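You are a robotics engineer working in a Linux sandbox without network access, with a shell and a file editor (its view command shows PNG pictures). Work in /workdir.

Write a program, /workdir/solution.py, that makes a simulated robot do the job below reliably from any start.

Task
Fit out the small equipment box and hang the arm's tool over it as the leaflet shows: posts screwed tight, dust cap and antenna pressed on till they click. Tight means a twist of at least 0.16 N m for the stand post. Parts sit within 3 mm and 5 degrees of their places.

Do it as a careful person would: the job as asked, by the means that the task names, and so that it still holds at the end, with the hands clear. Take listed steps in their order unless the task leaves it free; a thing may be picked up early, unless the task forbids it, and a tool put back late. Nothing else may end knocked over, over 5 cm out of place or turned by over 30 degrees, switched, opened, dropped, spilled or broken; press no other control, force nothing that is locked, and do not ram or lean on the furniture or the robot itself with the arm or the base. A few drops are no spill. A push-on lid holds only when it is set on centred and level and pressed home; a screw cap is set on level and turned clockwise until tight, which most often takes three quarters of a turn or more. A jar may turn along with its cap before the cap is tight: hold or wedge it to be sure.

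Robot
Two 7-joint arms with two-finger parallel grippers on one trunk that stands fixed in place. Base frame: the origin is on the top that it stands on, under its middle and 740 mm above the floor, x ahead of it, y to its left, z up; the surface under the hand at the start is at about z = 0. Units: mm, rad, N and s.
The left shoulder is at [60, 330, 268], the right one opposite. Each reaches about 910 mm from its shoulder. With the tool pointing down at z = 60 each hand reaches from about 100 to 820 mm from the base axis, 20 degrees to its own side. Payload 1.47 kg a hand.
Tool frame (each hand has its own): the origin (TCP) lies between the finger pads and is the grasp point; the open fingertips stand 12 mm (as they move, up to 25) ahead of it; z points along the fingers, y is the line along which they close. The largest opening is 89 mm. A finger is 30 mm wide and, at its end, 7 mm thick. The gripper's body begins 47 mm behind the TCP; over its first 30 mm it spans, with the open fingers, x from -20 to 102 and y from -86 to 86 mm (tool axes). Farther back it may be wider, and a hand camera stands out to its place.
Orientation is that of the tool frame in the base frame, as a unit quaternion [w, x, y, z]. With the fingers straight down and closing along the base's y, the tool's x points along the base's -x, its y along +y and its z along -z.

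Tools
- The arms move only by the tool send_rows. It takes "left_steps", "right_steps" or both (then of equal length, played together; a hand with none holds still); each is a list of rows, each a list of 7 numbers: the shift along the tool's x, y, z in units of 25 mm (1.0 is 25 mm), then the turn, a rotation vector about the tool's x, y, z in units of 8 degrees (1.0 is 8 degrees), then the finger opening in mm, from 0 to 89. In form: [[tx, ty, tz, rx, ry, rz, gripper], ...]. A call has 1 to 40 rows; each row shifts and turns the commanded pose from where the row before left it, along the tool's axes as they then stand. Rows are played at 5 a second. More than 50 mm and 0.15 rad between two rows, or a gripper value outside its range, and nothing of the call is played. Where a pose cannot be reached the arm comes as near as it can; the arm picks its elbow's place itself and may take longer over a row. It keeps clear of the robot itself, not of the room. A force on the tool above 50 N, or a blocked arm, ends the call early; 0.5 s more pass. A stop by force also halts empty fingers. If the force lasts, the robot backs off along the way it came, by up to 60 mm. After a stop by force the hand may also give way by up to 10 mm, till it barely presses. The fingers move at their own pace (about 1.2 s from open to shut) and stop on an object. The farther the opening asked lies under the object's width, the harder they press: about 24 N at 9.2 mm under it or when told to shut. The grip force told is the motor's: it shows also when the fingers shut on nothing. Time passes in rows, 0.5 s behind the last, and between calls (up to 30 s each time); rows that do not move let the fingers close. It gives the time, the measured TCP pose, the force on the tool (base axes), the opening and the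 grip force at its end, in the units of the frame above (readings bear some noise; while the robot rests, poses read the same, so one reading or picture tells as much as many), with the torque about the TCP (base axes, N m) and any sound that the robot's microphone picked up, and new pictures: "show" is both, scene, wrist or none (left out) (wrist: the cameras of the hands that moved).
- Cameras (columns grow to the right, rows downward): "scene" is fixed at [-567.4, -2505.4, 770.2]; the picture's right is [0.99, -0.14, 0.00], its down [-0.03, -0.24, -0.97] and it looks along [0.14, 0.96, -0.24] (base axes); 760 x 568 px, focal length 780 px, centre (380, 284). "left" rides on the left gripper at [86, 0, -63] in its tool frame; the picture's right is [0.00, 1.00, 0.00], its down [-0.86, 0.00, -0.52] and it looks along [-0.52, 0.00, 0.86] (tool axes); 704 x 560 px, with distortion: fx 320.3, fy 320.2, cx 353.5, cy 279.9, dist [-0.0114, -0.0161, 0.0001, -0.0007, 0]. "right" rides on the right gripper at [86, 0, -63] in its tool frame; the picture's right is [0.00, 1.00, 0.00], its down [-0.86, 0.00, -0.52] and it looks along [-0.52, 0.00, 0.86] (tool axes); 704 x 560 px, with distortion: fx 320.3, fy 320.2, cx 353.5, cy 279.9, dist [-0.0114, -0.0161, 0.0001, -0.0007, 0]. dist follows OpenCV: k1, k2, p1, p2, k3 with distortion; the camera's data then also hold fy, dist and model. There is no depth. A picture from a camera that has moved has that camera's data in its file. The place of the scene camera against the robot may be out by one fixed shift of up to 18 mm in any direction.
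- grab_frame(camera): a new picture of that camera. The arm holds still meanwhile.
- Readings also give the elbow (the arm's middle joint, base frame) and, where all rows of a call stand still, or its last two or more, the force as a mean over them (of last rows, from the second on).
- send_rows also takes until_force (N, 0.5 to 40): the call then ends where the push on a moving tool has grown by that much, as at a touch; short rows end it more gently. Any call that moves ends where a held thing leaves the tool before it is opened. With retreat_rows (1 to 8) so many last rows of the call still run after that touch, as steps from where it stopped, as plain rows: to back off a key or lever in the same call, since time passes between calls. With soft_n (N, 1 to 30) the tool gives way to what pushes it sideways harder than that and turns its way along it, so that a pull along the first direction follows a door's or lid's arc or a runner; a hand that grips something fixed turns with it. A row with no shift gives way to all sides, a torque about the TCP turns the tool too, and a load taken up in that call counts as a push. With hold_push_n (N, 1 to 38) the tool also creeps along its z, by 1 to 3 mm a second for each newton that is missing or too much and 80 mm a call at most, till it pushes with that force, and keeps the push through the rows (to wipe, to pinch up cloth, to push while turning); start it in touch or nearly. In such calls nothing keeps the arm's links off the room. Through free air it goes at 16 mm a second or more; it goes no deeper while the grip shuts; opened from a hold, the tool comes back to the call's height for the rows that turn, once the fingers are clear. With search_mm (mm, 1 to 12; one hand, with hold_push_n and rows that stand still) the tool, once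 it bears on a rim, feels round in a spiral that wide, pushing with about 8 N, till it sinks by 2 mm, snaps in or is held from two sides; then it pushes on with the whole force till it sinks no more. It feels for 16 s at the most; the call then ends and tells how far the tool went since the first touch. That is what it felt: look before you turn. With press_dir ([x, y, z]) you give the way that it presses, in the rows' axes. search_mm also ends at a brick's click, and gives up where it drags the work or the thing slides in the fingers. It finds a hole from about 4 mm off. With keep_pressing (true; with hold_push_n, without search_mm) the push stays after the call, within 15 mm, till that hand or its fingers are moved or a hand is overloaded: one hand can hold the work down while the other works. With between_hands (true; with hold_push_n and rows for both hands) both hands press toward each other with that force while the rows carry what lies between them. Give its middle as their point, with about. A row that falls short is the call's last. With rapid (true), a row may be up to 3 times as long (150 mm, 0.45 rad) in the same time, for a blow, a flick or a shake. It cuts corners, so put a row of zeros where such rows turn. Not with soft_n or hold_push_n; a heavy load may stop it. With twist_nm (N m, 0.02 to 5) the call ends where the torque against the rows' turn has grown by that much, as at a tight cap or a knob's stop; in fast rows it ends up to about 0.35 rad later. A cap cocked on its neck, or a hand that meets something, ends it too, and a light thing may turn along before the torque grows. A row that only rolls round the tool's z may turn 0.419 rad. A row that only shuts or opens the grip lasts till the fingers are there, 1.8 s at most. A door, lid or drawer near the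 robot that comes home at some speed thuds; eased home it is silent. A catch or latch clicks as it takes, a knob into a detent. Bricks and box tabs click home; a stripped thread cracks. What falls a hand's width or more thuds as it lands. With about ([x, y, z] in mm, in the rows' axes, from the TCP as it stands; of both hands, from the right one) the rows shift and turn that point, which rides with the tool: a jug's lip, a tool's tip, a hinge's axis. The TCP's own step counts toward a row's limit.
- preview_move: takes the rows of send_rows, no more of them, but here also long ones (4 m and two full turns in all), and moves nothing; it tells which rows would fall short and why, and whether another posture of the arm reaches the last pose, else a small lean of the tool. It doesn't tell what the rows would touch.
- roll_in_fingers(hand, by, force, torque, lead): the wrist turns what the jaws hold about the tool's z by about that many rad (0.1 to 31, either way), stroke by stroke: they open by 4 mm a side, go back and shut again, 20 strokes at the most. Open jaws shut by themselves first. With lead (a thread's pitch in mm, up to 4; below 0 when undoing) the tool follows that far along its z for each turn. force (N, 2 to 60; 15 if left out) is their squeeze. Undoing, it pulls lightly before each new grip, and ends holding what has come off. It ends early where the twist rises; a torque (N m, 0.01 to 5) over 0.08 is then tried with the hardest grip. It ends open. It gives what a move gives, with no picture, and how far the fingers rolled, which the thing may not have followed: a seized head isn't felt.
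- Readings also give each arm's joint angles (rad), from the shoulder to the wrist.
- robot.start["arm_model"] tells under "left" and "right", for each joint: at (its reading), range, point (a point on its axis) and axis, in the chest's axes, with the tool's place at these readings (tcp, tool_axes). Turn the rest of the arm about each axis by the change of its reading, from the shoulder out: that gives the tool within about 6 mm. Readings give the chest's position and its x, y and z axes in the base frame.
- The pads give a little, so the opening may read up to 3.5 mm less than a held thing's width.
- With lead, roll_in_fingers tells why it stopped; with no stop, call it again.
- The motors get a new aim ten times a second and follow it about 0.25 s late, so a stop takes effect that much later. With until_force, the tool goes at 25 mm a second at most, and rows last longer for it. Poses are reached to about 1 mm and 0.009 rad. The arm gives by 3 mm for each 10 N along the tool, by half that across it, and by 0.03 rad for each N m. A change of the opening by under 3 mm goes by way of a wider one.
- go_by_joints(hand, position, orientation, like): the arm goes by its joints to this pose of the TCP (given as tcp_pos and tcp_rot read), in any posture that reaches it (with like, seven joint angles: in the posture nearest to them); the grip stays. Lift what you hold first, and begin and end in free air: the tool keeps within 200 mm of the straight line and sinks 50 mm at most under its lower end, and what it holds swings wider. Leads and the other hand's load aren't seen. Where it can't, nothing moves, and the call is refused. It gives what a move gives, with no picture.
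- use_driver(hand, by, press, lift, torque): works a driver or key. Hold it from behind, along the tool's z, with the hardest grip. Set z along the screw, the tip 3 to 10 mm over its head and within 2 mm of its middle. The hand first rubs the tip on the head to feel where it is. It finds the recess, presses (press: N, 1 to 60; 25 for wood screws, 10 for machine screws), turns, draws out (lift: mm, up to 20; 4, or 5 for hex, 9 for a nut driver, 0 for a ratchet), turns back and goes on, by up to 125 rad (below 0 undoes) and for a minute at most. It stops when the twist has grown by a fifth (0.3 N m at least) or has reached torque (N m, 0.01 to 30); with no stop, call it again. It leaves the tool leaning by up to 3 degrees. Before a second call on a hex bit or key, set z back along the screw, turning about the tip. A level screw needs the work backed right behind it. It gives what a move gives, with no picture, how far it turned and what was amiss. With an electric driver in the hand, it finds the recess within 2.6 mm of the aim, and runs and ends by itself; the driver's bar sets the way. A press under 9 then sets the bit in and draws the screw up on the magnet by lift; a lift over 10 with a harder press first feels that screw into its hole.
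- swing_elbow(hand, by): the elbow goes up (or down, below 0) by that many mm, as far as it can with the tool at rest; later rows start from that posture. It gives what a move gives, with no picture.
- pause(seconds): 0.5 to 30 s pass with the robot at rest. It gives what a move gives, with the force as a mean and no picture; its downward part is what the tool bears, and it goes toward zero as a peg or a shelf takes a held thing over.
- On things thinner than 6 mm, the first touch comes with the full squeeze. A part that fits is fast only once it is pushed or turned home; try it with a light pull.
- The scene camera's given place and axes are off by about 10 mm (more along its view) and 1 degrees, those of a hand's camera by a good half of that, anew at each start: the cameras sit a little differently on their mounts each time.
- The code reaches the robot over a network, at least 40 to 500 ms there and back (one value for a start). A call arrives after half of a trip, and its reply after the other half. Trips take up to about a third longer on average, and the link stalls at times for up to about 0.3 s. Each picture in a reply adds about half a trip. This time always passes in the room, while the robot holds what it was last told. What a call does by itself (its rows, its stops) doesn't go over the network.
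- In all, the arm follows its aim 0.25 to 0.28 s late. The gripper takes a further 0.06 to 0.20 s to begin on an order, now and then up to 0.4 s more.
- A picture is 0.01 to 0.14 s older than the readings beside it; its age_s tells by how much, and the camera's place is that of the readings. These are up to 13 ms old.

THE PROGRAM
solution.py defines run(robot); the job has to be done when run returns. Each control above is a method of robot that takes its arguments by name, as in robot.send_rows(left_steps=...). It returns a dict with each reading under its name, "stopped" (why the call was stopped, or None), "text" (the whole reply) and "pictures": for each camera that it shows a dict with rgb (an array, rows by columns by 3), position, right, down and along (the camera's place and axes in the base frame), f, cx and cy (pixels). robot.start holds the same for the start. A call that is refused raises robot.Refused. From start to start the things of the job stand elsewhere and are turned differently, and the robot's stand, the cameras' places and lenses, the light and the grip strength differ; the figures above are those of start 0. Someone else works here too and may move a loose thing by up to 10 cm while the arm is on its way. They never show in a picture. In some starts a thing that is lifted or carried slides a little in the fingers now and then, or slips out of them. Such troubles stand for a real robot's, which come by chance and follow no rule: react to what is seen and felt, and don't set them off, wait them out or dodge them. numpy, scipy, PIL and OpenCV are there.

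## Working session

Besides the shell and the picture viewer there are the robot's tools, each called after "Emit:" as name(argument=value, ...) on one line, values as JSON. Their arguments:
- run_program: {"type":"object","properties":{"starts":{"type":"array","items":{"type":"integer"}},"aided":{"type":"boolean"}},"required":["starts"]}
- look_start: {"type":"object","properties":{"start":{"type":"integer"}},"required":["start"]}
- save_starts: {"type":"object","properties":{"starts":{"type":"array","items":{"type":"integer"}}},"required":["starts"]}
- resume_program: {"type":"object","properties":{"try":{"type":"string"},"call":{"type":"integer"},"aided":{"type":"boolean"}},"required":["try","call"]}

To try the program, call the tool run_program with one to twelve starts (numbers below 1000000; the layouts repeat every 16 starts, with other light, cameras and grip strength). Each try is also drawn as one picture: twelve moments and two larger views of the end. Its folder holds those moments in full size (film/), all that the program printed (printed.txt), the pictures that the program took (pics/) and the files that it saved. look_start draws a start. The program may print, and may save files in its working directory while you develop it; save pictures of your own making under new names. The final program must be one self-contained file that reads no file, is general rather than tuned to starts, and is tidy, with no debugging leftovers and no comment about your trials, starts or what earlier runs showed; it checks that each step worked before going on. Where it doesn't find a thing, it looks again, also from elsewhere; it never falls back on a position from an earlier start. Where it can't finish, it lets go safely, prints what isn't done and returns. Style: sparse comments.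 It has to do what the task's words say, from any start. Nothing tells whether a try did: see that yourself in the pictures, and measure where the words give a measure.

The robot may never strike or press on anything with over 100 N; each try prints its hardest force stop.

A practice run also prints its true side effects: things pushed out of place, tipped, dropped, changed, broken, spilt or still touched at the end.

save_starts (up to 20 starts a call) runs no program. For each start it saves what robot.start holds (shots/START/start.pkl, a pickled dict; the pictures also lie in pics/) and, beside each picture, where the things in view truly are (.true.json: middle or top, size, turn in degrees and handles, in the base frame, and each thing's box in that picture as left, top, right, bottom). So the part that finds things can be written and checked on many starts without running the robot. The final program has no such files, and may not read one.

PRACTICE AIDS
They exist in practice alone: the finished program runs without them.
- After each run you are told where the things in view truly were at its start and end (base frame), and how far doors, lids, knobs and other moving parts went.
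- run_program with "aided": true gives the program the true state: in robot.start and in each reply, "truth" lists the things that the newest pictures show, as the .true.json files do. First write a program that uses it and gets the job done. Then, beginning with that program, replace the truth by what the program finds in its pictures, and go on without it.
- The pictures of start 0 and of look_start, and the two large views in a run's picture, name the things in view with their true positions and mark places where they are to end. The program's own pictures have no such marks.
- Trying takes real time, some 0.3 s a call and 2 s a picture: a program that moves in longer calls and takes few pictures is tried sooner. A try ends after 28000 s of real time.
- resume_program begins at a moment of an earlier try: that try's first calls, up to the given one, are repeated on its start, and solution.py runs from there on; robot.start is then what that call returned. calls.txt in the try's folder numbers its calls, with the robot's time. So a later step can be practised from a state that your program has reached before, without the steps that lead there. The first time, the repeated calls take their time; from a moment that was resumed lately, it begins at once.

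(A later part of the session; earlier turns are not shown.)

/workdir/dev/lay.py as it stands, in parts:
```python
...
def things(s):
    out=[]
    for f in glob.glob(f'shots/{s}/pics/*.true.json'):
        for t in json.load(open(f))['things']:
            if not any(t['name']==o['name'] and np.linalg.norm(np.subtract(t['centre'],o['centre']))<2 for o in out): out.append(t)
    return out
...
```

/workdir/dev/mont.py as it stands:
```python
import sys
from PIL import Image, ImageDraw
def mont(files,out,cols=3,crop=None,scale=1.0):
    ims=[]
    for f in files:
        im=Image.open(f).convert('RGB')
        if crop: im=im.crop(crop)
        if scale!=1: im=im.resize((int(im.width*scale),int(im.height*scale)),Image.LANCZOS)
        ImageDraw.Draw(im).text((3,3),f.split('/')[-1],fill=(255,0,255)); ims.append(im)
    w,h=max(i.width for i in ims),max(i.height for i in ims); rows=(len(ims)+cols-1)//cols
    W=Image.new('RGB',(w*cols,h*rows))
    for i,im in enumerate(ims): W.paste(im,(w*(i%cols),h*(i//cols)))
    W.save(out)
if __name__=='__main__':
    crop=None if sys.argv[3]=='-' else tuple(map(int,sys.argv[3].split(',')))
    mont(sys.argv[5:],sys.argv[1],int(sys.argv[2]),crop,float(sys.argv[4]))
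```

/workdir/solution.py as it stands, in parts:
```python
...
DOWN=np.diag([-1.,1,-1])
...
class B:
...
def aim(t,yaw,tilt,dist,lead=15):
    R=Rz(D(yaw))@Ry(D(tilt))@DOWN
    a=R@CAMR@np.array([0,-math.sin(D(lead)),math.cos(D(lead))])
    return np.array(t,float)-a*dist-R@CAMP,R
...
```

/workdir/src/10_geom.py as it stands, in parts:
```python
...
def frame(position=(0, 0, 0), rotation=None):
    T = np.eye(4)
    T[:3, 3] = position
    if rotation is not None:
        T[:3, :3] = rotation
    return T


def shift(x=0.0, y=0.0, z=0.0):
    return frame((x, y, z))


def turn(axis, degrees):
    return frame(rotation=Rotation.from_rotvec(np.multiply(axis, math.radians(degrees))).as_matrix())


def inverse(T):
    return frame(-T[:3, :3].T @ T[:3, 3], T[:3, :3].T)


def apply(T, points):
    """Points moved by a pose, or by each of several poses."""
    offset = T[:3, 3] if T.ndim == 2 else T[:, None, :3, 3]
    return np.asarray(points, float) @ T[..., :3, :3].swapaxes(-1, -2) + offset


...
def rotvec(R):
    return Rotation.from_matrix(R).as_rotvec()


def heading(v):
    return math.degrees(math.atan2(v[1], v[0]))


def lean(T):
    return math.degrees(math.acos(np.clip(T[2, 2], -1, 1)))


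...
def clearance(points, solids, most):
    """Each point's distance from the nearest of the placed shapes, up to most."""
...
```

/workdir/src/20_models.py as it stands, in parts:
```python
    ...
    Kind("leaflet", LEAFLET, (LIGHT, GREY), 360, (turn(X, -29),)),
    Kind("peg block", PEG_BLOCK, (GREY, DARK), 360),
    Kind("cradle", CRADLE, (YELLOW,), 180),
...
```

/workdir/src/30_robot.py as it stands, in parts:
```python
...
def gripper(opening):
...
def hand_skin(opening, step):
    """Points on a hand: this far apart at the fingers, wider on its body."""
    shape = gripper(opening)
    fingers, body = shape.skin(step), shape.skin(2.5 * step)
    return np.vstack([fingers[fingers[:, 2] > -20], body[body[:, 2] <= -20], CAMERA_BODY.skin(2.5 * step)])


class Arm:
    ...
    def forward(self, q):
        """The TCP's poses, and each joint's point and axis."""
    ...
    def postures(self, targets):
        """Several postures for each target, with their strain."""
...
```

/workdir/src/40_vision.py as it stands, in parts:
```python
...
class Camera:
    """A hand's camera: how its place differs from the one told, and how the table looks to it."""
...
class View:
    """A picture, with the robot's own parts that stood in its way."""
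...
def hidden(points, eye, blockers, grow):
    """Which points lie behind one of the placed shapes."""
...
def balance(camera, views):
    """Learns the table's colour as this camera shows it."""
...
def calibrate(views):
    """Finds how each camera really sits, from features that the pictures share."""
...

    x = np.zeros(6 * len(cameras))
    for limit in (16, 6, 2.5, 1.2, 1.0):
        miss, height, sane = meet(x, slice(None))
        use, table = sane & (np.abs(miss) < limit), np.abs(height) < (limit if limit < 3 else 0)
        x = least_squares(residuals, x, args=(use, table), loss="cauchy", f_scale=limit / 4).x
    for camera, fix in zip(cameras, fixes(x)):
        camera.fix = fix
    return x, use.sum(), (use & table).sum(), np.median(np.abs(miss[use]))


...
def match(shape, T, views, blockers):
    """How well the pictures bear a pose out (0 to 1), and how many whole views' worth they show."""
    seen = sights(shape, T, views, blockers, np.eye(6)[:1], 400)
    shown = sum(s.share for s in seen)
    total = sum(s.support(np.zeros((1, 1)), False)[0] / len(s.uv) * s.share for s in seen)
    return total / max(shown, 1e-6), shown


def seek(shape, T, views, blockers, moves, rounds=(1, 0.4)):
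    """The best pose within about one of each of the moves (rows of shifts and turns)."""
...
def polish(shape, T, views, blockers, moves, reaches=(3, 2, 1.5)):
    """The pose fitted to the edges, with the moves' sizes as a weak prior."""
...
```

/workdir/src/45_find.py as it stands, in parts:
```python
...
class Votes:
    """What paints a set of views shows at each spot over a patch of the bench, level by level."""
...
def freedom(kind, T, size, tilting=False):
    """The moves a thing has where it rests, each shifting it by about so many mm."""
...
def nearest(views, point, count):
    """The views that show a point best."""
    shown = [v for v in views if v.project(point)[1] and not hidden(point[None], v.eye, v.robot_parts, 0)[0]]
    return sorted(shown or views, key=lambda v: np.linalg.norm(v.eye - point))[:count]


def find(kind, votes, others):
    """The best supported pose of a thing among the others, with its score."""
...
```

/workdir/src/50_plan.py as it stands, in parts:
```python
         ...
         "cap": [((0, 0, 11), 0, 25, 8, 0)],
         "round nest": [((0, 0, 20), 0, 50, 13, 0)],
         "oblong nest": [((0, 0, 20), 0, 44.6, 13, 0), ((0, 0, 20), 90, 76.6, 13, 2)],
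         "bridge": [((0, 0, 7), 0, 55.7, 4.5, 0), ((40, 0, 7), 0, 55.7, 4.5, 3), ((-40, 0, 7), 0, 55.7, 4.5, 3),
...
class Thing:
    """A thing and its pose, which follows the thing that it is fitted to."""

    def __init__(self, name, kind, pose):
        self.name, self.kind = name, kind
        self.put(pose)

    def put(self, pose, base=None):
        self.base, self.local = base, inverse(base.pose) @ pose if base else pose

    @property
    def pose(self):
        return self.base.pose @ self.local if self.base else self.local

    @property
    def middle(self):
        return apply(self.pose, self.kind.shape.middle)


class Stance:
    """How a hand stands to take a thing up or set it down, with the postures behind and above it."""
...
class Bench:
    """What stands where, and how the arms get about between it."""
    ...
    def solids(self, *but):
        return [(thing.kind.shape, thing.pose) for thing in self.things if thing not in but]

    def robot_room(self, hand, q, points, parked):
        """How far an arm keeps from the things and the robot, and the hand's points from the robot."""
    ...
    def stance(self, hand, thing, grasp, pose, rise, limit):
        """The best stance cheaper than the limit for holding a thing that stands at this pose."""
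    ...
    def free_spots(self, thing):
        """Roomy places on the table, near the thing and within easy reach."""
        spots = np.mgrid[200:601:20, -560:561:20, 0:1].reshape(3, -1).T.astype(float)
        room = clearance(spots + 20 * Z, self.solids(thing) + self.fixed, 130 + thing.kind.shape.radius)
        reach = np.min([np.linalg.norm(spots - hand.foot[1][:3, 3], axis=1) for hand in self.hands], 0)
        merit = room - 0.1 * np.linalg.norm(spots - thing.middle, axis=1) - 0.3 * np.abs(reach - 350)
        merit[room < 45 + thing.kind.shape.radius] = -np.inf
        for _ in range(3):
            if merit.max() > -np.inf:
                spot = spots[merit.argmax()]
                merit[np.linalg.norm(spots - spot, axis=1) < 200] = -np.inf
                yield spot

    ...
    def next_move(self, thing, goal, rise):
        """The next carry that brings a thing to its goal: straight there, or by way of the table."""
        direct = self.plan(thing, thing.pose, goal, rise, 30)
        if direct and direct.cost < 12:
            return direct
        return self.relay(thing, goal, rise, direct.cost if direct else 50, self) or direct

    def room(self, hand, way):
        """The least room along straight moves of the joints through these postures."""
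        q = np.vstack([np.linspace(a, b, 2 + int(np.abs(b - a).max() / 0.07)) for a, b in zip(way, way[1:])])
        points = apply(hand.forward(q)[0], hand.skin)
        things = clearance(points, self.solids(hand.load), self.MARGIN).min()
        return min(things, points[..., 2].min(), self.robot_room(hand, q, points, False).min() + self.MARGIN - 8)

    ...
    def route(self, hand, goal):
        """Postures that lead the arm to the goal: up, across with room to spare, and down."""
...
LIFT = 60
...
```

```bash
cd /workdir && python - <<'E'
s=open('src/50_plan.py').read()
s=s.replace("130 + thing.kind.shape.radius)","85 + thing.kind.shape.radius)")
open('src/50_plan.py','w').write(s)
s=open('src/40_vision.py').read()
s=s.replace("""    return x, use.sum(), (use & table).sum(), np.median(np.abs(miss[use]))
""","")
open('src/40_vision.py','w').write(s)
E
cat > src/60_hand.py <<'E'


# ---------------------------------------------------------------- working a hand

class Trouble(Exception):
    """Something did not go as planned; the step may be tried again."""


class Link:
    """The robot's controls and its last reply."""

    def __init__(self, robot):
        self.robot, self.reading = robot, robot.start

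    def call(self, control, **arguments):
        self.reading = getattr(self.robot, control)(**arguments)
        return self.reading["text"]


class Hand(Arm):
    """An arm with its gripper and camera, what it was last told, and what it holds."""

    def __init__(self, link, name):
        super().__init__(link.reading, name)
        self.link, self.camera, self.refused = link, Camera(), []
        self.side = np.sign(self.points[0, 1])
        self.aim, self.opening = self.pose, 89
        self.load = self.grasp = None
        self.parked = self.posture(shift(390, 520 * self.side, 400) @ turn(Z, 120 * self.side) @ DOWN)

    def read(self, key):
        return self.link.reading[f"{self.name}_{key}"]

    @property
    def pose(self):
        w, x, y, z = self.read("tcp_rot")
        return frame(self.read("tcp_pos"), Rotation.from_quat([x, y, z, w]).as_matrix())

    @property
    def joints(self):
        return np.array(self.read("joint angles"))

    @property
    def width(self):
        return min(max(round(self.read("grip_width")), 0), 89)

    @property
    def skin(self):
        """Points on the hand and on what it holds."""
        points = hand_skin(self.width, 15)
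        if self.load:
            points = np.vstack([points, apply(inverse(self.grasp.pose), self.load.kind.shape.skin(15))])
        return points

    def posture(self, pose):
        (postures,), (strains,) = self.postures(pose[None])
        return postures[strains.argmin()] if strains.min() < np.inf else None

    def refuses(self, pose):
        """Whether the robot has already failed to get near this pose."""
        return any(d < 8 and angle < 10 for d, angle in (gap(pose, other) for other in self.refused))

    def look(self):
        picture = self.link.robot.grab_frame(camera=self.name)["pictures"][self.name]
        view = View(picture, self.camera, POLE)
        view.robot_parts = POLE + [(gripper(self.width), view.hand_pose)]
        return view

    def send(self, rows, **options):
        return self.link.call("send_rows", **{f"{self.name}_steps": rows}, show="none", **options)

    def grip(self, opening):
        self.opening = min(opening, 89)
        return self.send([[0, 0, 0, 0, 0, 0, self.opening]])

    def line(self, *poses, step=25, **options):
        """Goes straight through these poses; tells whether it got to the last."""
        rows, last = [], self.aim
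        for pose in poses:
            distance, angle = gap(last, pose)
            n = max(1, math.ceil(distance / step), math.ceil(angle / 6))
            twist = rotvec(last[:3, :3].T @ pose[:3, :3]) / n
            for k in range(n):
                axes = last[:3, :3] @ Rotation.from_rotvec(twist * k).as_matrix()
                move = axes.T @ (pose[:3, 3] - last[:3, 3]) / n
                rows.append([*(move / 25).tolist(), *(np.degrees(twist) / 8).tolist(), self.opening])
            last = pose
        for k in range(0, len(rows), 40):
            text = self.send(rows[k:k + 40], **options)
            if self.link.reading["stopped"] or "out of reach" in text:
                self.aim = self.pose
                return False
        self.aim = last
        return True

    def press(self, force, rows=3, **options):
        """Pushes straight down with so many newtons."""
        down = (-self.pose[2, :3]).tolist()
        text = self.send([[0, 0, 0, 0, 0, 0, self.opening]] * rows, hold_push_n=force, press_dir=down, **options)
        self.aim = self.pose
        return text

    def swing(self, q):
        """Goes by its joints to this posture, in parts where the tool would stray from the straight line."""
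        path = self.forward(np.linspace(self.joints, q, 9))[0]
        places = path[:, :3, 3]
        stray = np.linalg.norm(places - np.linspace(places[0], places[-1], 9), axis=1).max()
        if stray > 140 or places[:, 2].min() < places[[0, -1], 2].min() - 30:
            return self.swing((self.joints + q) / 2) and self.swing(q)
        x, y, z, w = Rotation.from_matrix(path[-1, :3, :3]).as_quat().tolist()
        try:
            self.link.call("go_by_joints", hand=self.name, position=places[-1].tolist(),
                           orientation=[w, x, y, z], like=q.tolist())
        except self.link.robot.Refused:
            return False
        arrived = not self.link.reading["stopped"] and gap(self.pose, path[-1])[0] < 10
        self.aim = path[-1] if arrived else self.pose
        return arrived
E
python - <<'E'
s=open('/workdir/src/40_vision.py').read()
s=s.replace('''    @property
    def eye(self):''','''    @property
    def hand_pose(self):
        return self.told @ inverse(MOUNT)

    @property
    def eye(self):''')
open('/workdir/src/40_vision.py','w').write(s)
E
cat > src/70_job.py <<'E'


# ---------------------------------------------------------------- the job

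# a thing's kind, what it goes on, where it sits there, and how far above that it first meets it
Seat = namedtuple("Seat", "kind base pose entry")
SEATS = [*(Seat("post", "box", shift(*stud, LID), 13) for stud in POST_STUDS),
         Seat("round nest", "box", shift(-98, -50, LID), 10),
         Seat("oblong nest", "box", shift(88, -50, LID), 10),
         Seat("antenna", "box", shift(*JACK, 76), 10),
         Seat("cap", "box", shift(*CONNECTOR, 89), 11),
         Seat("bridge", "box", shift(0, 36, 175), 18),
         Seat("tool", "bridge", shift(z=12 - 94.4), 95),
         *(Seat("pin", "tool", shift(x, 0, 101.7), 21) for x in (-45, 45))]

# the left camera's places for a survey of the bench, with the hand's heading and lean
SURVEY = (((520, 400, 470), 90, 20), ((540, 330, 480), 170, 5), ((420, 110, 480), 180, 20),
          ((330, 130, 450), 140, -5), ((230, 110, 470), 230, 20), ((260, 480, 470), 200, 15),
          ((330, 300, 470), 290, 0))


def up(pose, height):
    return shift(z=height) @ pose


class Job:

    def __init__(self, robot):
        link = Link(robot)
        self.link, self.hands = link, [Hand(link, name) for name in HANDS]
        self.bench, self.done = Bench(self.hands), {}

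    def the(self, name):
        return next(thing for thing in self.bench.things if thing.kind.name == name)

    def goal(self, seat):
        return self.the(seat.base).pose @ seat.pose

    # ------------------------------------------------------------ getting about

    def travel(self, hand, q):
        """Takes a hand to a posture, with the other one out of the way."""
        for other in self.hands:
            if other is not hand and np.abs(other.joints - other.parked).max() > 0.3:
                self.follow(other, other.parked)
        self.follow(hand, q)

    def follow(self, hand, q):
        way = self.bench.route(hand, q)
        if not way or not all(hand.swing(posture) for posture in way[1:]):
            self.check_load(hand)
            raise Trouble(f"the {hand.name} arm found no way")
        self.check_load(hand)

    def check_load(self, hand):
        if hand.load and hand.width < 0.5 * min(hand.grasp.width, 16):
            raise Trouble(f"the {hand.load.name} slipped out of the fingers")

    # ------------------------------------------------------------ looking

    def survey(self):
        views = []
        for hand in self.hands:
            for (x, y, z), yaw, tilt in SURVEY:
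                pose = shift(x, y * hand.side, z) @ turn(Z, yaw * hand.side) @ turn(Y, tilt) @ DOWN
                try:
                    self.travel(hand, hand.posture(pose @ frame(-MOUNT[:3, 3])))
                except Trouble:
                    continue
                views.append(hand.look())
        return views

    def take_stock(self):
        for hand in self.hands:
            hand.line(up(hand.aim, max(410 - hand.aim[2, 3], 0)), step=40)
        views = self.survey()
        calibrate(views)
        for hand in self.hands:
            balance(hand.camera, [view for view in views if view.camera is hand.camera])
        votes = Votes(views)
        for name in ("box", "leaflet", "peg block", "cradle", "post", "post", "antenna", "bridge", "tool",
                     "round nest", "oblong nest", "cap", "pin", "pin"):
            kind, others = KINDS[name], self.bench.solids() + self.bench.fixed
            if name in ("post", "antenna"):
                score, pose = self.on_pegs(kind, views)
            else:
                score, pose = find(kind, votes, others)
            self.bench.things.append(Thing(name, kind, pose))

    def on_pegs(self, kind, views):
        """The best supported place of a thing on the peg block's free pegs."""
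        block, best = self.the("peg block"), (0.0, None)
        others = self.bench.solids(block) + self.bench.fixed
        for peg in PEGS:
            pose = block.pose @ shift(*peg, 26)
            if clearance(apply(pose, [(0, 0, 30)]), others, 10)[0] > 5:
                near = nearest(views, pose[:3, 3], 10)
                pose = polish(kind.shape, pose, near, others, freedom(kind, pose, 1.5))
                best = max(best, (match(kind.shape, pose, near, others)[0], pose), key=lambda found: found[0])
        return best

    def blockers(self, thing):
        """The shapes that may hide a thing; those it rests on are left out."""
        return self.bench.solids(thing, thing.base) + self.bench.fixed

    def refit(self, thing, views, size=5):
        """Corrects a thing's pose from new pictures; tells how well they bear it out."""
        kind, blockers, pose = thing.kind, self.blockers(thing), thing.pose
        pose = seek(kind.shape, pose, views, blockers, freedom(kind, pose, size))
        pose = polish(kind.shape, pose, views, blockers, freedom(kind, pose, 3))
        score, shown = match(kind.shape, pose, views, blockers)
        if score > 0.3:
            thing.put(pose, thing.base)
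        return score

    def refit_load(self, hand, view):
        """Corrects how the thing sits in the fingers."""
        thing, tool = hand.load, view.hand_pose
        shape, pose = thing.kind.shape, tool @ inverse(hand.grasp.pose)
        thing.put(pose)

    # ------------------------------------------------------------ carrying

    def take(self, thing, stance):
        hand, grasp = stance.hand, stance.grasp
        hand.grip(grasp.opening)
        self.travel(hand, stance.behind)
        if self.refit(thing, [hand.look()]) < 0.3:
            raise Trouble(f"the {thing.name} is not where it was")
        target = thing.pose @ stance.spin @ grasp.pose
        if not hand.line(target @ shift(z=-50), target, until_force=6):
            raise Trouble(f"the fingers did not get to the {thing.name}")
        hand.grip(0)
        if abs(hand.width - grasp.width) > (3 if grasp.exact else 0.75 * grasp.width):
            raise Trouble(f"the fingers did not close well on the {thing.name}")
        hand.load, hand.grasp = thing, grasp
        hand.line(up(target, 15), up(target, LIFT), step=15)
        self.check_load(hand)

    def release(self, hand, pose, base):
        thing = hand.load
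        text = hand.grip(hand.width + 8)
        hand.load = None
        thing.put(pose, base)
        return text

    def back_off(self, hand):
        hand.line(hand.aim @ shift(z=-15), hand.aim @ shift(z=-Stance.BACK), step=15)

    def lay(self, thing, plan):
        """Sets the held thing down on the table."""
        hand = plan.leave.hand
        self.travel(hand, plan.leave.above)
        target = plan.goal @ plan.leave.spin @ hand.grasp.pose
        hand.line(up(target, 10), up(target, 0.5), step=10, until_force=3)
        self.release(hand, plan.goal, None)
        self.back_off(hand)
        self.refit(thing, [hand.look()], 10)

    def aim_at(self, hand, seat, stance):
        """Looks at the seat and at the held thing; gives the pose in which the hand would seat it."""
        view = hand.look()
        self.refit_load(hand, view)
        for name in dict.fromkeys(("box", seat.base)):
            self.refit(self.the(name), [view])
        return self.goal(seat) @ stance.spin @ hand.grasp.pose

    def insert(self, thing, seat, stance):
        hand = stance.hand
        self.travel(hand, stance.above)
        target = self.aim_at(hand, seat, stance)
        hand.line(up(target, seat.entry + 8), step=10, until_force=5)
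        target = self.aim_at(hand, seat, stance)
        hand.line(up(target, seat.entry + 4), up(target, -3), step=3, until_force=5)
        slack = 8 if seat.kind == "post" else 2.5
        if hand.pose[2, 3] - target[2, 3] > slack:
            hand.press(10, search_mm=4)
        if hand.pose[2, 3] - target[2, 3] > slack:
            raise Trouble(f"the {thing.name} did not go in")
        if seat.kind == "post":
            text = self.link.call("roll_in_fingers", hand=hand.name, by=25, force=30, torque=0.3, lead=1.5)
            hand.aim, hand.opening, hand.load = hand.pose, hand.width, None
            thing.put(self.goal(seat), self.the(seat.base))
        else:
            self.release(hand, self.goal(seat) @ stance.spin, self.the(seat.base))
        self.back_off(hand)
        self.refit(thing, [hand.look()], 2)

    def fit(self, seat):
        thing = next(t for t in self.bench.things if t.kind.name == seat.kind and t not in self.done)
        while thing not in self.done:
            goal = self.goal(seat)
            plan = self.bench.next_move(thing, goal, seat.entry + 45)
            self.take(thing, plan.take)
            if plan.goal is goal:
                self.insert(thing, seat, plan.leave)
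                self.done[thing] = seat
            else:
                self.lay(thing, plan)

    def work(self):
        self.take_stock()
        for seat in SEATS:
            self.fit(seat)
        for hand in self.hands:
            self.follow(hand, hand.parked)


def run(robot):
    Job(robot).work()
E
cat > dev/wrap.py <<'E'


# ======== development wrapper
import pickle, time, traceback, os
np.set_printoptions(suppress=True, precision=1, linewidth=250)
_LOG = []
def log(*a):
    with open('log.txt', 'a') as f: f.write(' '.join(str(x) for x in a) + '\n')
def ps(T):
    if T is None: return 'None'
    return f"{T[:3,3]} y{heading(T[:3,0]):.1f} l{lean(T):.1f}"
def dif(A, B):
    return f"{B[:3,3]-A[:3,3]}/{np.degrees(rotvec(B[:3,:3]@A[:3,:3].T))}"
class Spy:
    def __init__(s, robot): s.r = robot; s.start = robot.start; s.Refused = robot.Refused; s.n = 0; s.truth = None; s.pics = 0
    def __getattr__(s, name):
        def f(**k):
            s.n += 1
            h = k.get('hand') or k.get('camera') or ('left' if 'left_steps' in k else 'right')
            try: r = getattr(s.r, name)(**k)
            except s.r.Refused as e:
                log(f'    #{s.n} {name} {h} REFUSED {e}', np.array(k.get('position', [])), np.array(k.get('like', []))); raise
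            if r.get('truth'): s.truth = r['truth']
            if name in ('grab_frame', 'preview_move'): return r
            extra = [l[:150] for l in r['text'].split('\n') if l and not l.startswith(('left_', 'right_', 'clock', 'chest', 'head', 'left joints', 'right joints'))]
            extra = ['TOUCH' if 'as much as was asked' in l else l for l in extra]
            opts = {a: b for a, b in k.items() if a in ('until_force', 'hold_push_n', 'search_mm', 'by', 'soft_n', 'twist_nm')}
            if name == 'go_by_joints' and not extra and np.abs(np.subtract(r[h+'_joint angles'], k['like'])).max() < 0.3 and not VERBOSE: return r
            log(f"    #{s.n} {name[:4]} {h[0]} t{r['clock']:.0f} {r[h+'_tcp_pos']} F{r[h+'_wrist_force']} w{r[h+'_grip_width']}", opts or '', *extra,
                *(['q', np.array(r[h+'_joint angles']), np.array(k['like'])] if name == 'go_by_joints' else []))
            return r
        return f
VERBOSE = False
def patch(cls, name):
    def deco(g):
        old = getattr(cls, name)
        setattr(cls, name, lambda self, *a, **k: g(old, self, *a, **k))
    return deco
@patch(Hand, 'look')
def _(old, self):
    v = old(self); r = self.link.robot; r.pics += 1; v.name = f'{r.pics:03d}{self.name[0]}'
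    cv2.imwrite(f'v{v.name}.png', v.rgb[:, :, ::-1])
    J = JOB[0]
    pickle.dump(dict(told=v.told, focal=v.focal, centre=v.centre, dist=v.dist, width=self.width, fix=self.camera.fix, wood=self.camera.wood, truth=r.truth, pose=self.pose, aim=self.aim,
                     load=self.load and J.bench.things.index(self.load), grasp=self.load and self.grasp.pose, things=[(t.kind.name, t.pose, t.base and J.bench.things.index(t.base)) for t in J.bench.things]), open(f'v{v.name}.pk', 'wb'))
    if J.bench.things: log(f'   look {v.name} #{r.n} aim->cam {dif(self.aim, v.hand_pose)} read->cam {v.hand_pose[:3,3]-self.pose[:3,3]}')
    return v
def true_error(thing):
    tr = [t for t in JOB[0].link.robot.truth or [] if t['name'].endswith(thing.kind.name)]
    if not tr: return ''
    t = min(tr, key=lambda t: np.linalg.norm(t['centre'] - thing.middle))
    return f"TRUE-est {t['centre'] - thing.middle} yaw {t['yaw']} tilt {t['tilt']}"
@patch(Job, 'refit')
def _(old, self, thing, views, *a, **k):
    before = thing.pose; s = old(self, thing, views, *a, **k)
    log(f'   refit {thing.name} {s:.2f} by {dif(before, thing.pose)} {true_error(thing)}'); return s
@patch(Bench, 'next_move')
def _(old, self, thing, *a):
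    t = time.process_time(); p = old(self, thing, *a)
    log(f'  plan {thing.name} {ps(thing.pose)}', p and f'{p.take.hand.name} tilt {180-lean(p.take.grasp.pose):.0f} w{p.take.grasp.width} cost {p.take.grasp.cost:.1f}+{p.take.cost:.1f}+{p.leave.cost:.1f} -> {p.goal[:3,3]} q {p.take.at} {p.leave.at}', f'{time.process_time()-t:.0f}s'); return p
@patch(Job, 'take_stock')
def _(old, self):
    if os.path.exists(RESUME):
        S = pickle.load(open(RESUME, 'rb'))
        for h, (fix, wood) in zip(self.hands, S['cams']): h.camera.fix, h.camera.wood = fix, wood; h.opening = h.width
        T = [Thing(n, KINDS[n], p) for n, p, b in S['things']]; self.bench.things = T
        for t, (n, p, b) in zip(T, S['things']):
            if b is not None: t.put(p, T[b])
        self.done = {T[i]: SEATS[j] for i, j in S['done']}
        return
    t = time.process_time(); old(self)
    log('stock', f'{time.process_time()-t:.0f}s', '; '.join(f'{t.name} {t.middle}' for t in self.bench.things))
@patch(Job, 'fit')
def _(old, self, seat):
    j = [s is seat for s in SEATS].index(True); T = self.bench.things
    if any(s is seat for s in self.done.values()): return
    pickle.dump(dict(cams=[(h.camera.fix, h.camera.wood) for h in self.hands], things=[(t.kind.name, t.pose, t.base and T.index(t.base)) for t in T],
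                     done=[(T.index(t), [x is s for x in SEATS].index(True)) for t, s in self.done.items()]), open(f'state{j}.pk', 'wb'))
    log(f'STEP {j} {seat.kind} after call #{self.link.robot.n}'); return old(self, seat)
_init = Trouble.__init__
def _tinit(self, *a): log('  TROUBLE', *a); _init(self, *a)
Trouble.__init__ = _tinit
@patch(Job, '__init__')
def _(old, self, robot):
    JOB[:] = [self]; old(self, robot)
JOB = []
RESUME = ''
_run = run
def run(robot):
    t = time.time()
    if 'arm_model' not in robot.start: robot.start['arm_model'] = pickle.load(open(os.path.dirname(RESUME) + '/start.pk', 'rb'))['arm_model']
    pickle.dump({k: v for k, v in robot.start.items() if k != 'pictures'}, open('start.pk', 'wb'))
    try: _run(Spy(robot))
    except BaseException: log(traceback.format_exc()); print(traceback.format_exc()[-300:])
    log(f'END real {time.time()-t:.0f}s cpu {time.process_time():.0f}s')
E
cat > mk.sh <<'E'
#!/bin/bash
# mk.sh [final | RESUME_STATE [extra.py]]
cd /workdir
if [ "$1" = final ]; then cat src/*.py > solution.py; else cat src/*.py dev/wrap.py > solution.py
[ -n "$1" ] && [ "$1" != - ] && echo "RESUME = '/workdir/$1'" >> solution.py; [ -n "$2" ] && cat $2 >> solution.py; fi
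python -c "import ast;ast.parse(open('/workdir/solution.py').read())" && wc -l solution.py
E
chmod +x mk.sh; ./mk.sh
```

```text
1427 solution.py
```

Emit:
run_program(starts=[1], aided=true)

```text
start 1: the program ran to its end; ended at 116 s after 56 calls; force stops 0; side effects: none; picture: runs/012_start1/film.png
truly, at the start (base frame, mm): small round nest middle [148.0, -176.0, 27.0], turned 56.0 degrees; small oblong nest middle [363.0, -519.0, 27.0], turned 55.0 degrees; red lock pin middle [195.0, -249.0, 8.0], turned 88.0 degrees; red lock pin middle [494.0, -355.0, 8.0], turned 18.0 degrees; tool bridge middle [345.0, 152.0, 6.0], turned -2.0 degrees; gripper tool middle [73.0, 141.0, 65.0], turned -110.0 degrees; yellow dust cap middle [203.0, 232.0, 10.0], turned -68.0 degrees; stub antenna middle [290.0, -369.0, 77.0], turned -101.0 degrees; stand post middle [347.0, -339.0, 88.0], turned -101.0 degrees; stand post middle [332.0, -418.0, 88.0], turned -101.0 degrees; peg block middle [290.0, -369.0, 19.0], turned -101.0 degrees; small equipment box middle [360.0, -90.0, 50.0], turned -90.0 degrees; tool stand leaflet middle [609.0, -52.0, 133.0], turned -97.0 degrees; transit cradle middle [340.0, 270.0, 53.0], turned -90.0 degrees
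truly, at the end (base frame, mm): small round nest middle [148.0, -176.0, 27.0], turned 56.0 degrees; small oblong nest middle [363.0, -519.0, 27.0], turned 55.0 degrees; red lock pin middle [195.0, -249.0, 8.0], turned 88.0 degrees; red lock pin middle [494.0, -355.0, 8.0], turned 18.0 degrees; tool bridge middle [345.0, 152.0, 6.0], turned -2.0 degrees; gripper tool middle [73.0, 141.0, 65.0], turned -110.0 degrees; yellow dust cap middle [203.0, 232.0, 10.0], turned -68.0 degrees; stub antenna middle [290.0, -369.0, 77.0], turned -101.0 degrees; stand post middle [347.0, -340.0, 88.0], turned -102.0 degrees; stand post middle [332.0, -418.0, 88.0], turned -101.0 degrees; peg block middle [290.0, -369.0, 19.0], turned -101.0 degrees; small equipment box middle [360.0, -90.0, 50.0], turned -90.0 degrees; tool stand leaflet middle [609.0, -52.0, 133.0], turned -97.0 degrees; transit cradle middle [340.0, 270.0, 53.0], turned -90.0 degrees
)
    ~~~~~~~~~^^^^^^^^^^^^^^^^^^
  File "solution.py", line 1260, in take
    self.check_load(hand)
    ~~~~~~~~~~~~~~~^^^^^^
  File "solution.py", line 1179, in check_load
    raise Trouble(f"the {hand.load.name} slipped out of the fingers")
<run_path>.Trouble: the post slipped out of the fingers
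```

```bash
cd /workdir; grep -v '^  File\|^    [a-z_~]' runs/012_start1/log.txt | cut -c1-420; ls runs/012_start1 | tr '\n' ' '
```

```text
    #1 send l t1 [390.4, 38.6, 410.7] F[0.6, -0.1, 0.1] w88.8 
    #2 send r t2 [377.2, -268.5, 410.0] F[0.0, 0.2, -0.4] w88.6 
stock 54s box [360.1 -89.8  50. ]; leaflet [650.4 -55.8  98.5]; peg block [ 290.7 -368.4   18.5]; cradle [340.1 270.5  52. ]; post [ 347.3 -338.9   87.5]; post [ 332.2 -417.1   87.5]; antenna [ 290.6 -368.5   76.5]; bridge [345.1 153.    6. ]; tool [ 73.4 141.3  65. ]; round nest [ 148.3 -175.7   27. ]; oblong nest [ 362.9 -518.8   27. ]; cap [203.  232.2  10. ]; pin [ 493.1 -354.9    8. ]; pin [ 195.  -248.9    8. ]
STEP 0 post after call #50
  plan post [ 347.3 -338.9   26. ] y-101.0 l0.0 right tilt 0 w26 cost 0.0+1.9+0.0 -> [396.   -4.8  70. ] q [-0.6 -0.6  0.6  2.8  0.4  0.9  0.1] [ 0.8  0.1  0.   2.1 -0.   0.9 -0. ] 1s
    #51 send r t106 [359.9, -218.8, 406.2] F[0.2, -0.4, -0.8] w36.6 
   look 015r #53 aim->cam [ 0.6 -0.   0.3]/[0.1 0.1 0.1] read->cam [0.5 0.5 0.1]
   refit post 0.51 by [0.1 0.1 0. ]/[0. 0. 0.] TRUE-est [-0.4 -0.3  0.5] yaw -101.0 tilt 0
    #54 send r t113 [347.7, -339.4, 124.7] F[1.4, -0.4, 0.3] w36.6 {'until_force': 6}
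    #55 send r t115 [347.6, -339.3, 124.8] F[0.1, 0.2, 0.0] w25.5 
    #56 send r t116 [347.2, -338.8, 185.0] F[-0.3, 0.0, -1.2] w0.0 
  TROUBLE the post slipped out of the fingers
Traceback (most recent call last):
<run_path>.Trouble: the post slipped out of the fingers

END real 220s cpu 57s
calls.txt film film.png log.txt pics printed.txt solution.py start.pk state0.pk v001l.pk v001l.png v002l.pk v002l.png v003l.pk v003l.png v004l.pk v004l.png v005l.pk v005l.png v006l.pk v006l.png v007l.pk v007l.png v008r.pk v008r.png v009r.pk v009r.png v010r.pk v010r.png v011r.pk v011r.png v012r.pk v012r.png v013r.pk v013r.png v014r.pk v014r.png v015r.pk v015r.png 
```

```bash
cd /workdir && tail -7 runs/012_start1/calls.txt | cut -c1-600; ls runs/012_start1/film runs/012_start1/pics | tr '\n' ' '; python dev/mont.py pics/m.png 2 - 1 runs/012_start1/v015r.png $(ls runs/012_start1/film/*.png | tail -3)
```

```text
50 73.8 s grab_frame
51 105.5 s send_rows
52 108.8 s go_by_joints
53 108.9 s grab_frame
54 113.2 s send_rows
55 114.7 s send_rows
56 116.1 s send_rows
runs/012_start1/film: 00_0s.png 01_5s.png 02_16s.png 03_22s.png 04_29s.png 05_42s.png 06_48s.png 07_59s.png 08_66s.png 09_73s.png 10_113s.png 11_116s.png  runs/012_start1/pics: 000_left.json 000_left.png 000_right.json 000_right.png 000_scene.json 000_scene.png 006_left.json 006_left.png 009_left.json 009_left.png 011_left.json 011_left.png 016_left.json 016_left.png 021_left.json 021_left.png 027_left.json 027_left.png 032_left.json 032_left.png 036_right.json 036_right.png 039_right.json 039_right.png 041_right.json 041_right.png 046_right.json 046_right.png 051_right.json 051_right.png 057_right.json 057_right.png 062_right.json 062_right.png 066_right.json 066_right.png 
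```

View /workdir/pics/m.png

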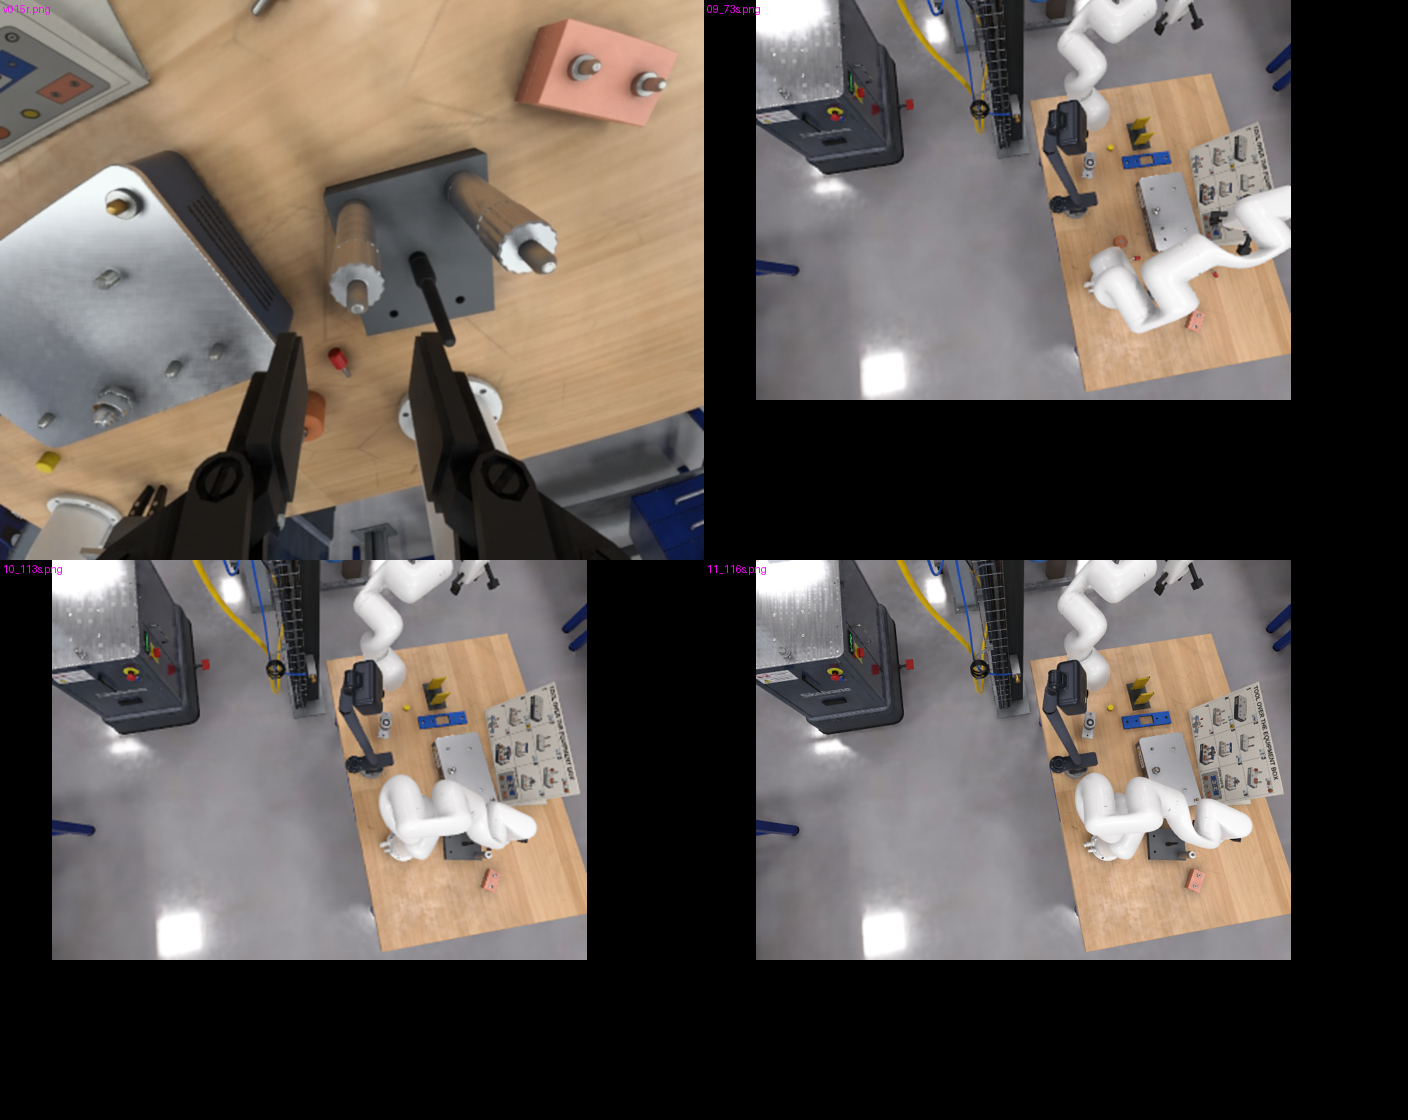

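```bash
cd /workdir && python - <<'E'
s=open('src/70_job.py').read()
s=s.replace('''        thing, tool = hand.load, view.hand_pose
        shape, pose = thing.kind.shape, tool @ inverse(hand.grasp.pose)
        thing.put(pose)
''','''        thing, tool = hand.load, view.hand_pose
        shape, pose = thing.kind.shape, tool @ inverse(hand.grasp.pose)
        x, y, z = tool[:3, :3].T
        moves = np.array([[*2 * x, 0, 0, 0], [*0.5 * y, 0, 0, 0], [*2 * z, 0, 0, 0], [0, 0, 0, *2 * y]])
        pose = polish(shape, seek(shape, pose, [view], [], 3 * moves), [view], [], moves)
        thing.put(pose)
        return match(shape, pose, [view], [])[0]

    def viewpoints(self, thing, spot, count):
        """Hands and postures that see a spot from well spread sides."""
        poses = np.array([frame(spot) @ turn(Z, yaw) @ turn(Y, tilt) @ DOWN @ shift(50, 0, -290)
                          for tilt in (10, -10, 30) for yaw in range(0, 360, 45)])
        options, chosen = [], []
        for hand in self.hands:
            for pose, postures, strains in zip(poses, *hand.postures(poses)):
                q, eye = postures[strains.argmin()], apply(pose, MOUNT[:3, 3])
                if strains.min() < 4 and self.bench.room(hand, [q, q], True) >= Bench.MARGIN:
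                    blocked = hidden(spot + np.array([[0, 0, 5]]), eye, self.blockers(thing), 0)[0]
                    options.append((strains.min() + 3 * blocked, hand, q, eye))

        def cost(option):
            strain, hand, _, eye = option
            return strain + sum(max(4 - np.linalg.norm(eye - e) / 40, 0) + 0.5 * (h is not hand)
                                for _, h, _, e in chosen)

        while options and len(chosen) < count:
            chosen.append(options.pop(int(np.argmin([cost(option) for option in options]))))
        return sorted(((hand, q) for _, hand, q, _ in chosen), key=lambda stop: (stop[0].name, stop[1][6]))

    def look_from(self, stops):
        views = []
        for hand, q in stops:
            try:
                self.travel(hand, q)
            except Trouble:
                continue
            views.append(hand.look())
        return views

    def hunt(self, thing):
        """Finds a thing anew: around where it last was, and then all over the bench."""
        spot = thing.middle * (1, 1, 0)
        views = self.look_from(self.viewpoints(thing, spot, 4))
        if self.refit(thing, views) > 0.45:
            return
        for patch in ((spot[:2] - 200, spot[:2] + 200), BENCH):
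            views += self.survey() if patch is BENCH else []
            score, pose = find(thing.kind, Votes(views, patch), self.bench.solids(thing) + self.bench.fixed)
            if score > 0.35:
                return thing.put(pose)
        raise Trouble(f"the {thing.name} is nowhere to be seen")
''')
s=s.replace('''        views = []
        for hand in self.hands:
            for (x, y, z), yaw, tilt in SURVEY:
                pose = shift(x, y * hand.side, z) @ turn(Z, yaw * hand.side) @ turn(Y, tilt) @ DOWN
                try:
                    self.travel(hand, hand.posture(pose @ frame(-MOUNT[:3, 3])))
                except Trouble:
                    continue
                views.append(hand.look())
        return views
''','''        return self.look_from(
            (hand, hand.posture(shift(x, y * hand.side, z) @ turn(Z, yaw * hand.side) @ turn(Y, tilt)
                                @ DOWN @ frame(-MOUNT[:3, 3])))
            for hand in self.hands for (x, y, z), yaw, tilt in SURVEY)
''')
s=s.replace('''        while thing not in self.done:
            goal = self.goal(seat)
            plan = self.bench.next_move(thing, goal, seat.entry + 45)
            self.take(thing, plan.take)
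            if plan.goal is goal:
                self.insert(thing, seat, plan.leave)
                self.done[thing] = seat
            else:
                self.lay(thing, plan)
''','''        for _ in range(4):
            goal = self.goal(seat)
            plan = self.bench.next_move(thing, goal, seat.entry + 45)
            try:
                self.take(thing, plan.take)
                if plan.goal is goal:
                    self.insert(thing, seat, plan.leave)
                    self.done[thing] = seat
                    return
                self.lay(thing, plan)
            except Trouble:
                self.recover(thing, plan)
        raise Trouble(f"the {thing.name} is not fitted")

    def recover(self, thing, plan):
        hand = plan.take.hand
        if hand.load and hand.width > 0.5 * min(hand.grasp.width, 16):
            raise RuntimeError("still held")
        hand.load = None
        hand.grip(plan.take.grasp.opening)
        hand.line(up(hand.aim, 60), until_force=6)
        self.hunt(thing)
''')
open('src/70_job.py','w').write(s)
s=open('src/50_plan.py').read()
s=s.replace("def room(self, hand, way):","def room(self, hand, way, parked=False):").replace("self.robot_room(hand, q, points, False).min()","self.robot_room(hand, q, points, parked).min()")
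open('src/50_plan.py','w').write(s)
s=open('dev/wrap.py').read()
s=s.replace("@patch(Bench, 'next_move')",'''@patch(Job, 'refit_load')
def _(old, self, hand, view):
    g = hand.grasp.pose; s = old(self, hand, view); now = inverse(view.hand_pose) @ hand.load.pose; m = hand.load.kind.shape.middle
    log(f'   inhand {s:.2f} (nominal {match(hand.load.kind.shape, view.hand_pose @ inverse(g), [view], [])[0]:.2f}) tool-frame {apply(now, m) - apply(inverse(g), m)}/{np.degrees(rotvec(now[:3,:3] @ g[:3,:3]))} {true_error(hand.load)}'); return s
@patch(Job, 'hunt')
def _(old, self, thing):
    t = time.process_time(); old(self, thing); log(f'  hunted {thing.name} {ps(thing.pose)} {true_error(thing)} {time.process_time()-t:.0f}s')
@patch(Bench, 'next_move')''')
open('dev/wrap.py','w').write(s)
E
cat > lg.sh <<'E'
#!/bin/bash
f=$(ls -d /workdir/runs/$1*/log.txt); for g in $f; do echo "== $g"; grep -v '^  File\|^    [a-z_~]\|^ *[~^]*$\|^Traceback' $g | cut -c1-${2:-260}; done
E
chmod +x lg.sh; ./mk.sh runs/012_start1/state0.pk
```

```text
1490 solution.py
```

Emit:
resume_program(try="012_start1", call=50, aided=true)

```text
start 1: the program ran to its end; ended at 365 s after 94 calls; force stops 0; side effects: none; picture: runs/013_start1/film.png
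truly, at the start (base frame, mm): small round nest middle [148.0, -176.0, 27.0], turned 56.0 degrees; small oblong nest middle [363.0, -519.0, 27.0], turned 55.0 degrees; red lock pin middle [195.0, -249.0, 8.0], turned 88.0 degrees; red lock pin middle [494.0, -355.0, 8.0], turned 18.0 degrees; tool bridge middle [345.0, 152.0, 6.0], turned -2.0 degrees; gripper tool middle [73.0, 141.0, 65.0], turned -110.0 degrees; yellow dust cap middle [203.0, 232.0, 10.0], turned -68.0 degrees; stub antenna middle [290.0, -369.0, 77.0], turned -101.0 degrees; stand post middle [347.0, -339.0, 88.0], turned -101.0 degrees; stand post middle [332.0, -418.0, 88.0], turned -101.0 degrees; peg block middle [290.0, -369.0, 19.0], turned -101.0 degrees; small equipment box middle [360.0, -90.0, 50.0], turned -90.0 degrees; tool stand leaflet middle [609.0, -52.0, 133.0], turned -97.0 degrees; transit cradle middle [340.0, 270.0, 53.0], turned -90.0 degrees
truly, at the end (base frame, mm): small round nest middle [148.0, -176.0, 27.0], turned 56.0 degrees; small oblong nest middle [363.0, -519.0, 27.0], turned 55.0 degrees; red lock pin middle [195.0, -249.0, 8.0], turned 88.0 degrees; red lock pin middle [494.0, -355.0, 8.0], turned 18.0 degrees; tool bridge middle [345.0, 152.0, 6.0], turned -2.0 degrees; gripper tool middle [73.0, 141.0, 65.0], turned -110.0 degrees; yellow dust cap middle [203.0, 232.0, 10.0], turned -68.0 degrees; stub antenna middle [290.0, -369.0, 77.0], turned -101.0 degrees; stand post middle [396.0, -175.0, 132.0], turned -36.0 degrees; small equipment box middle [360.0, -90.0, 50.0], turned -90.0 degrees; peg block middle [290.0, -369.0, 19.0], turned -101.0 degrees; tool stand leaflet middle [609.0, -52.0, 133.0], turned -97.0 degrees
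seat.kind} after call #{self.link.robot.n}'); return old(self, seat)
                                                                         ~~~^^^^^^^^^^^^
  File "solution.py", line 1367, in fit
    raise Trouble(f"the {thing.name} is not fitted")
<run_path>.Trouble: the round nest is not fitted
```

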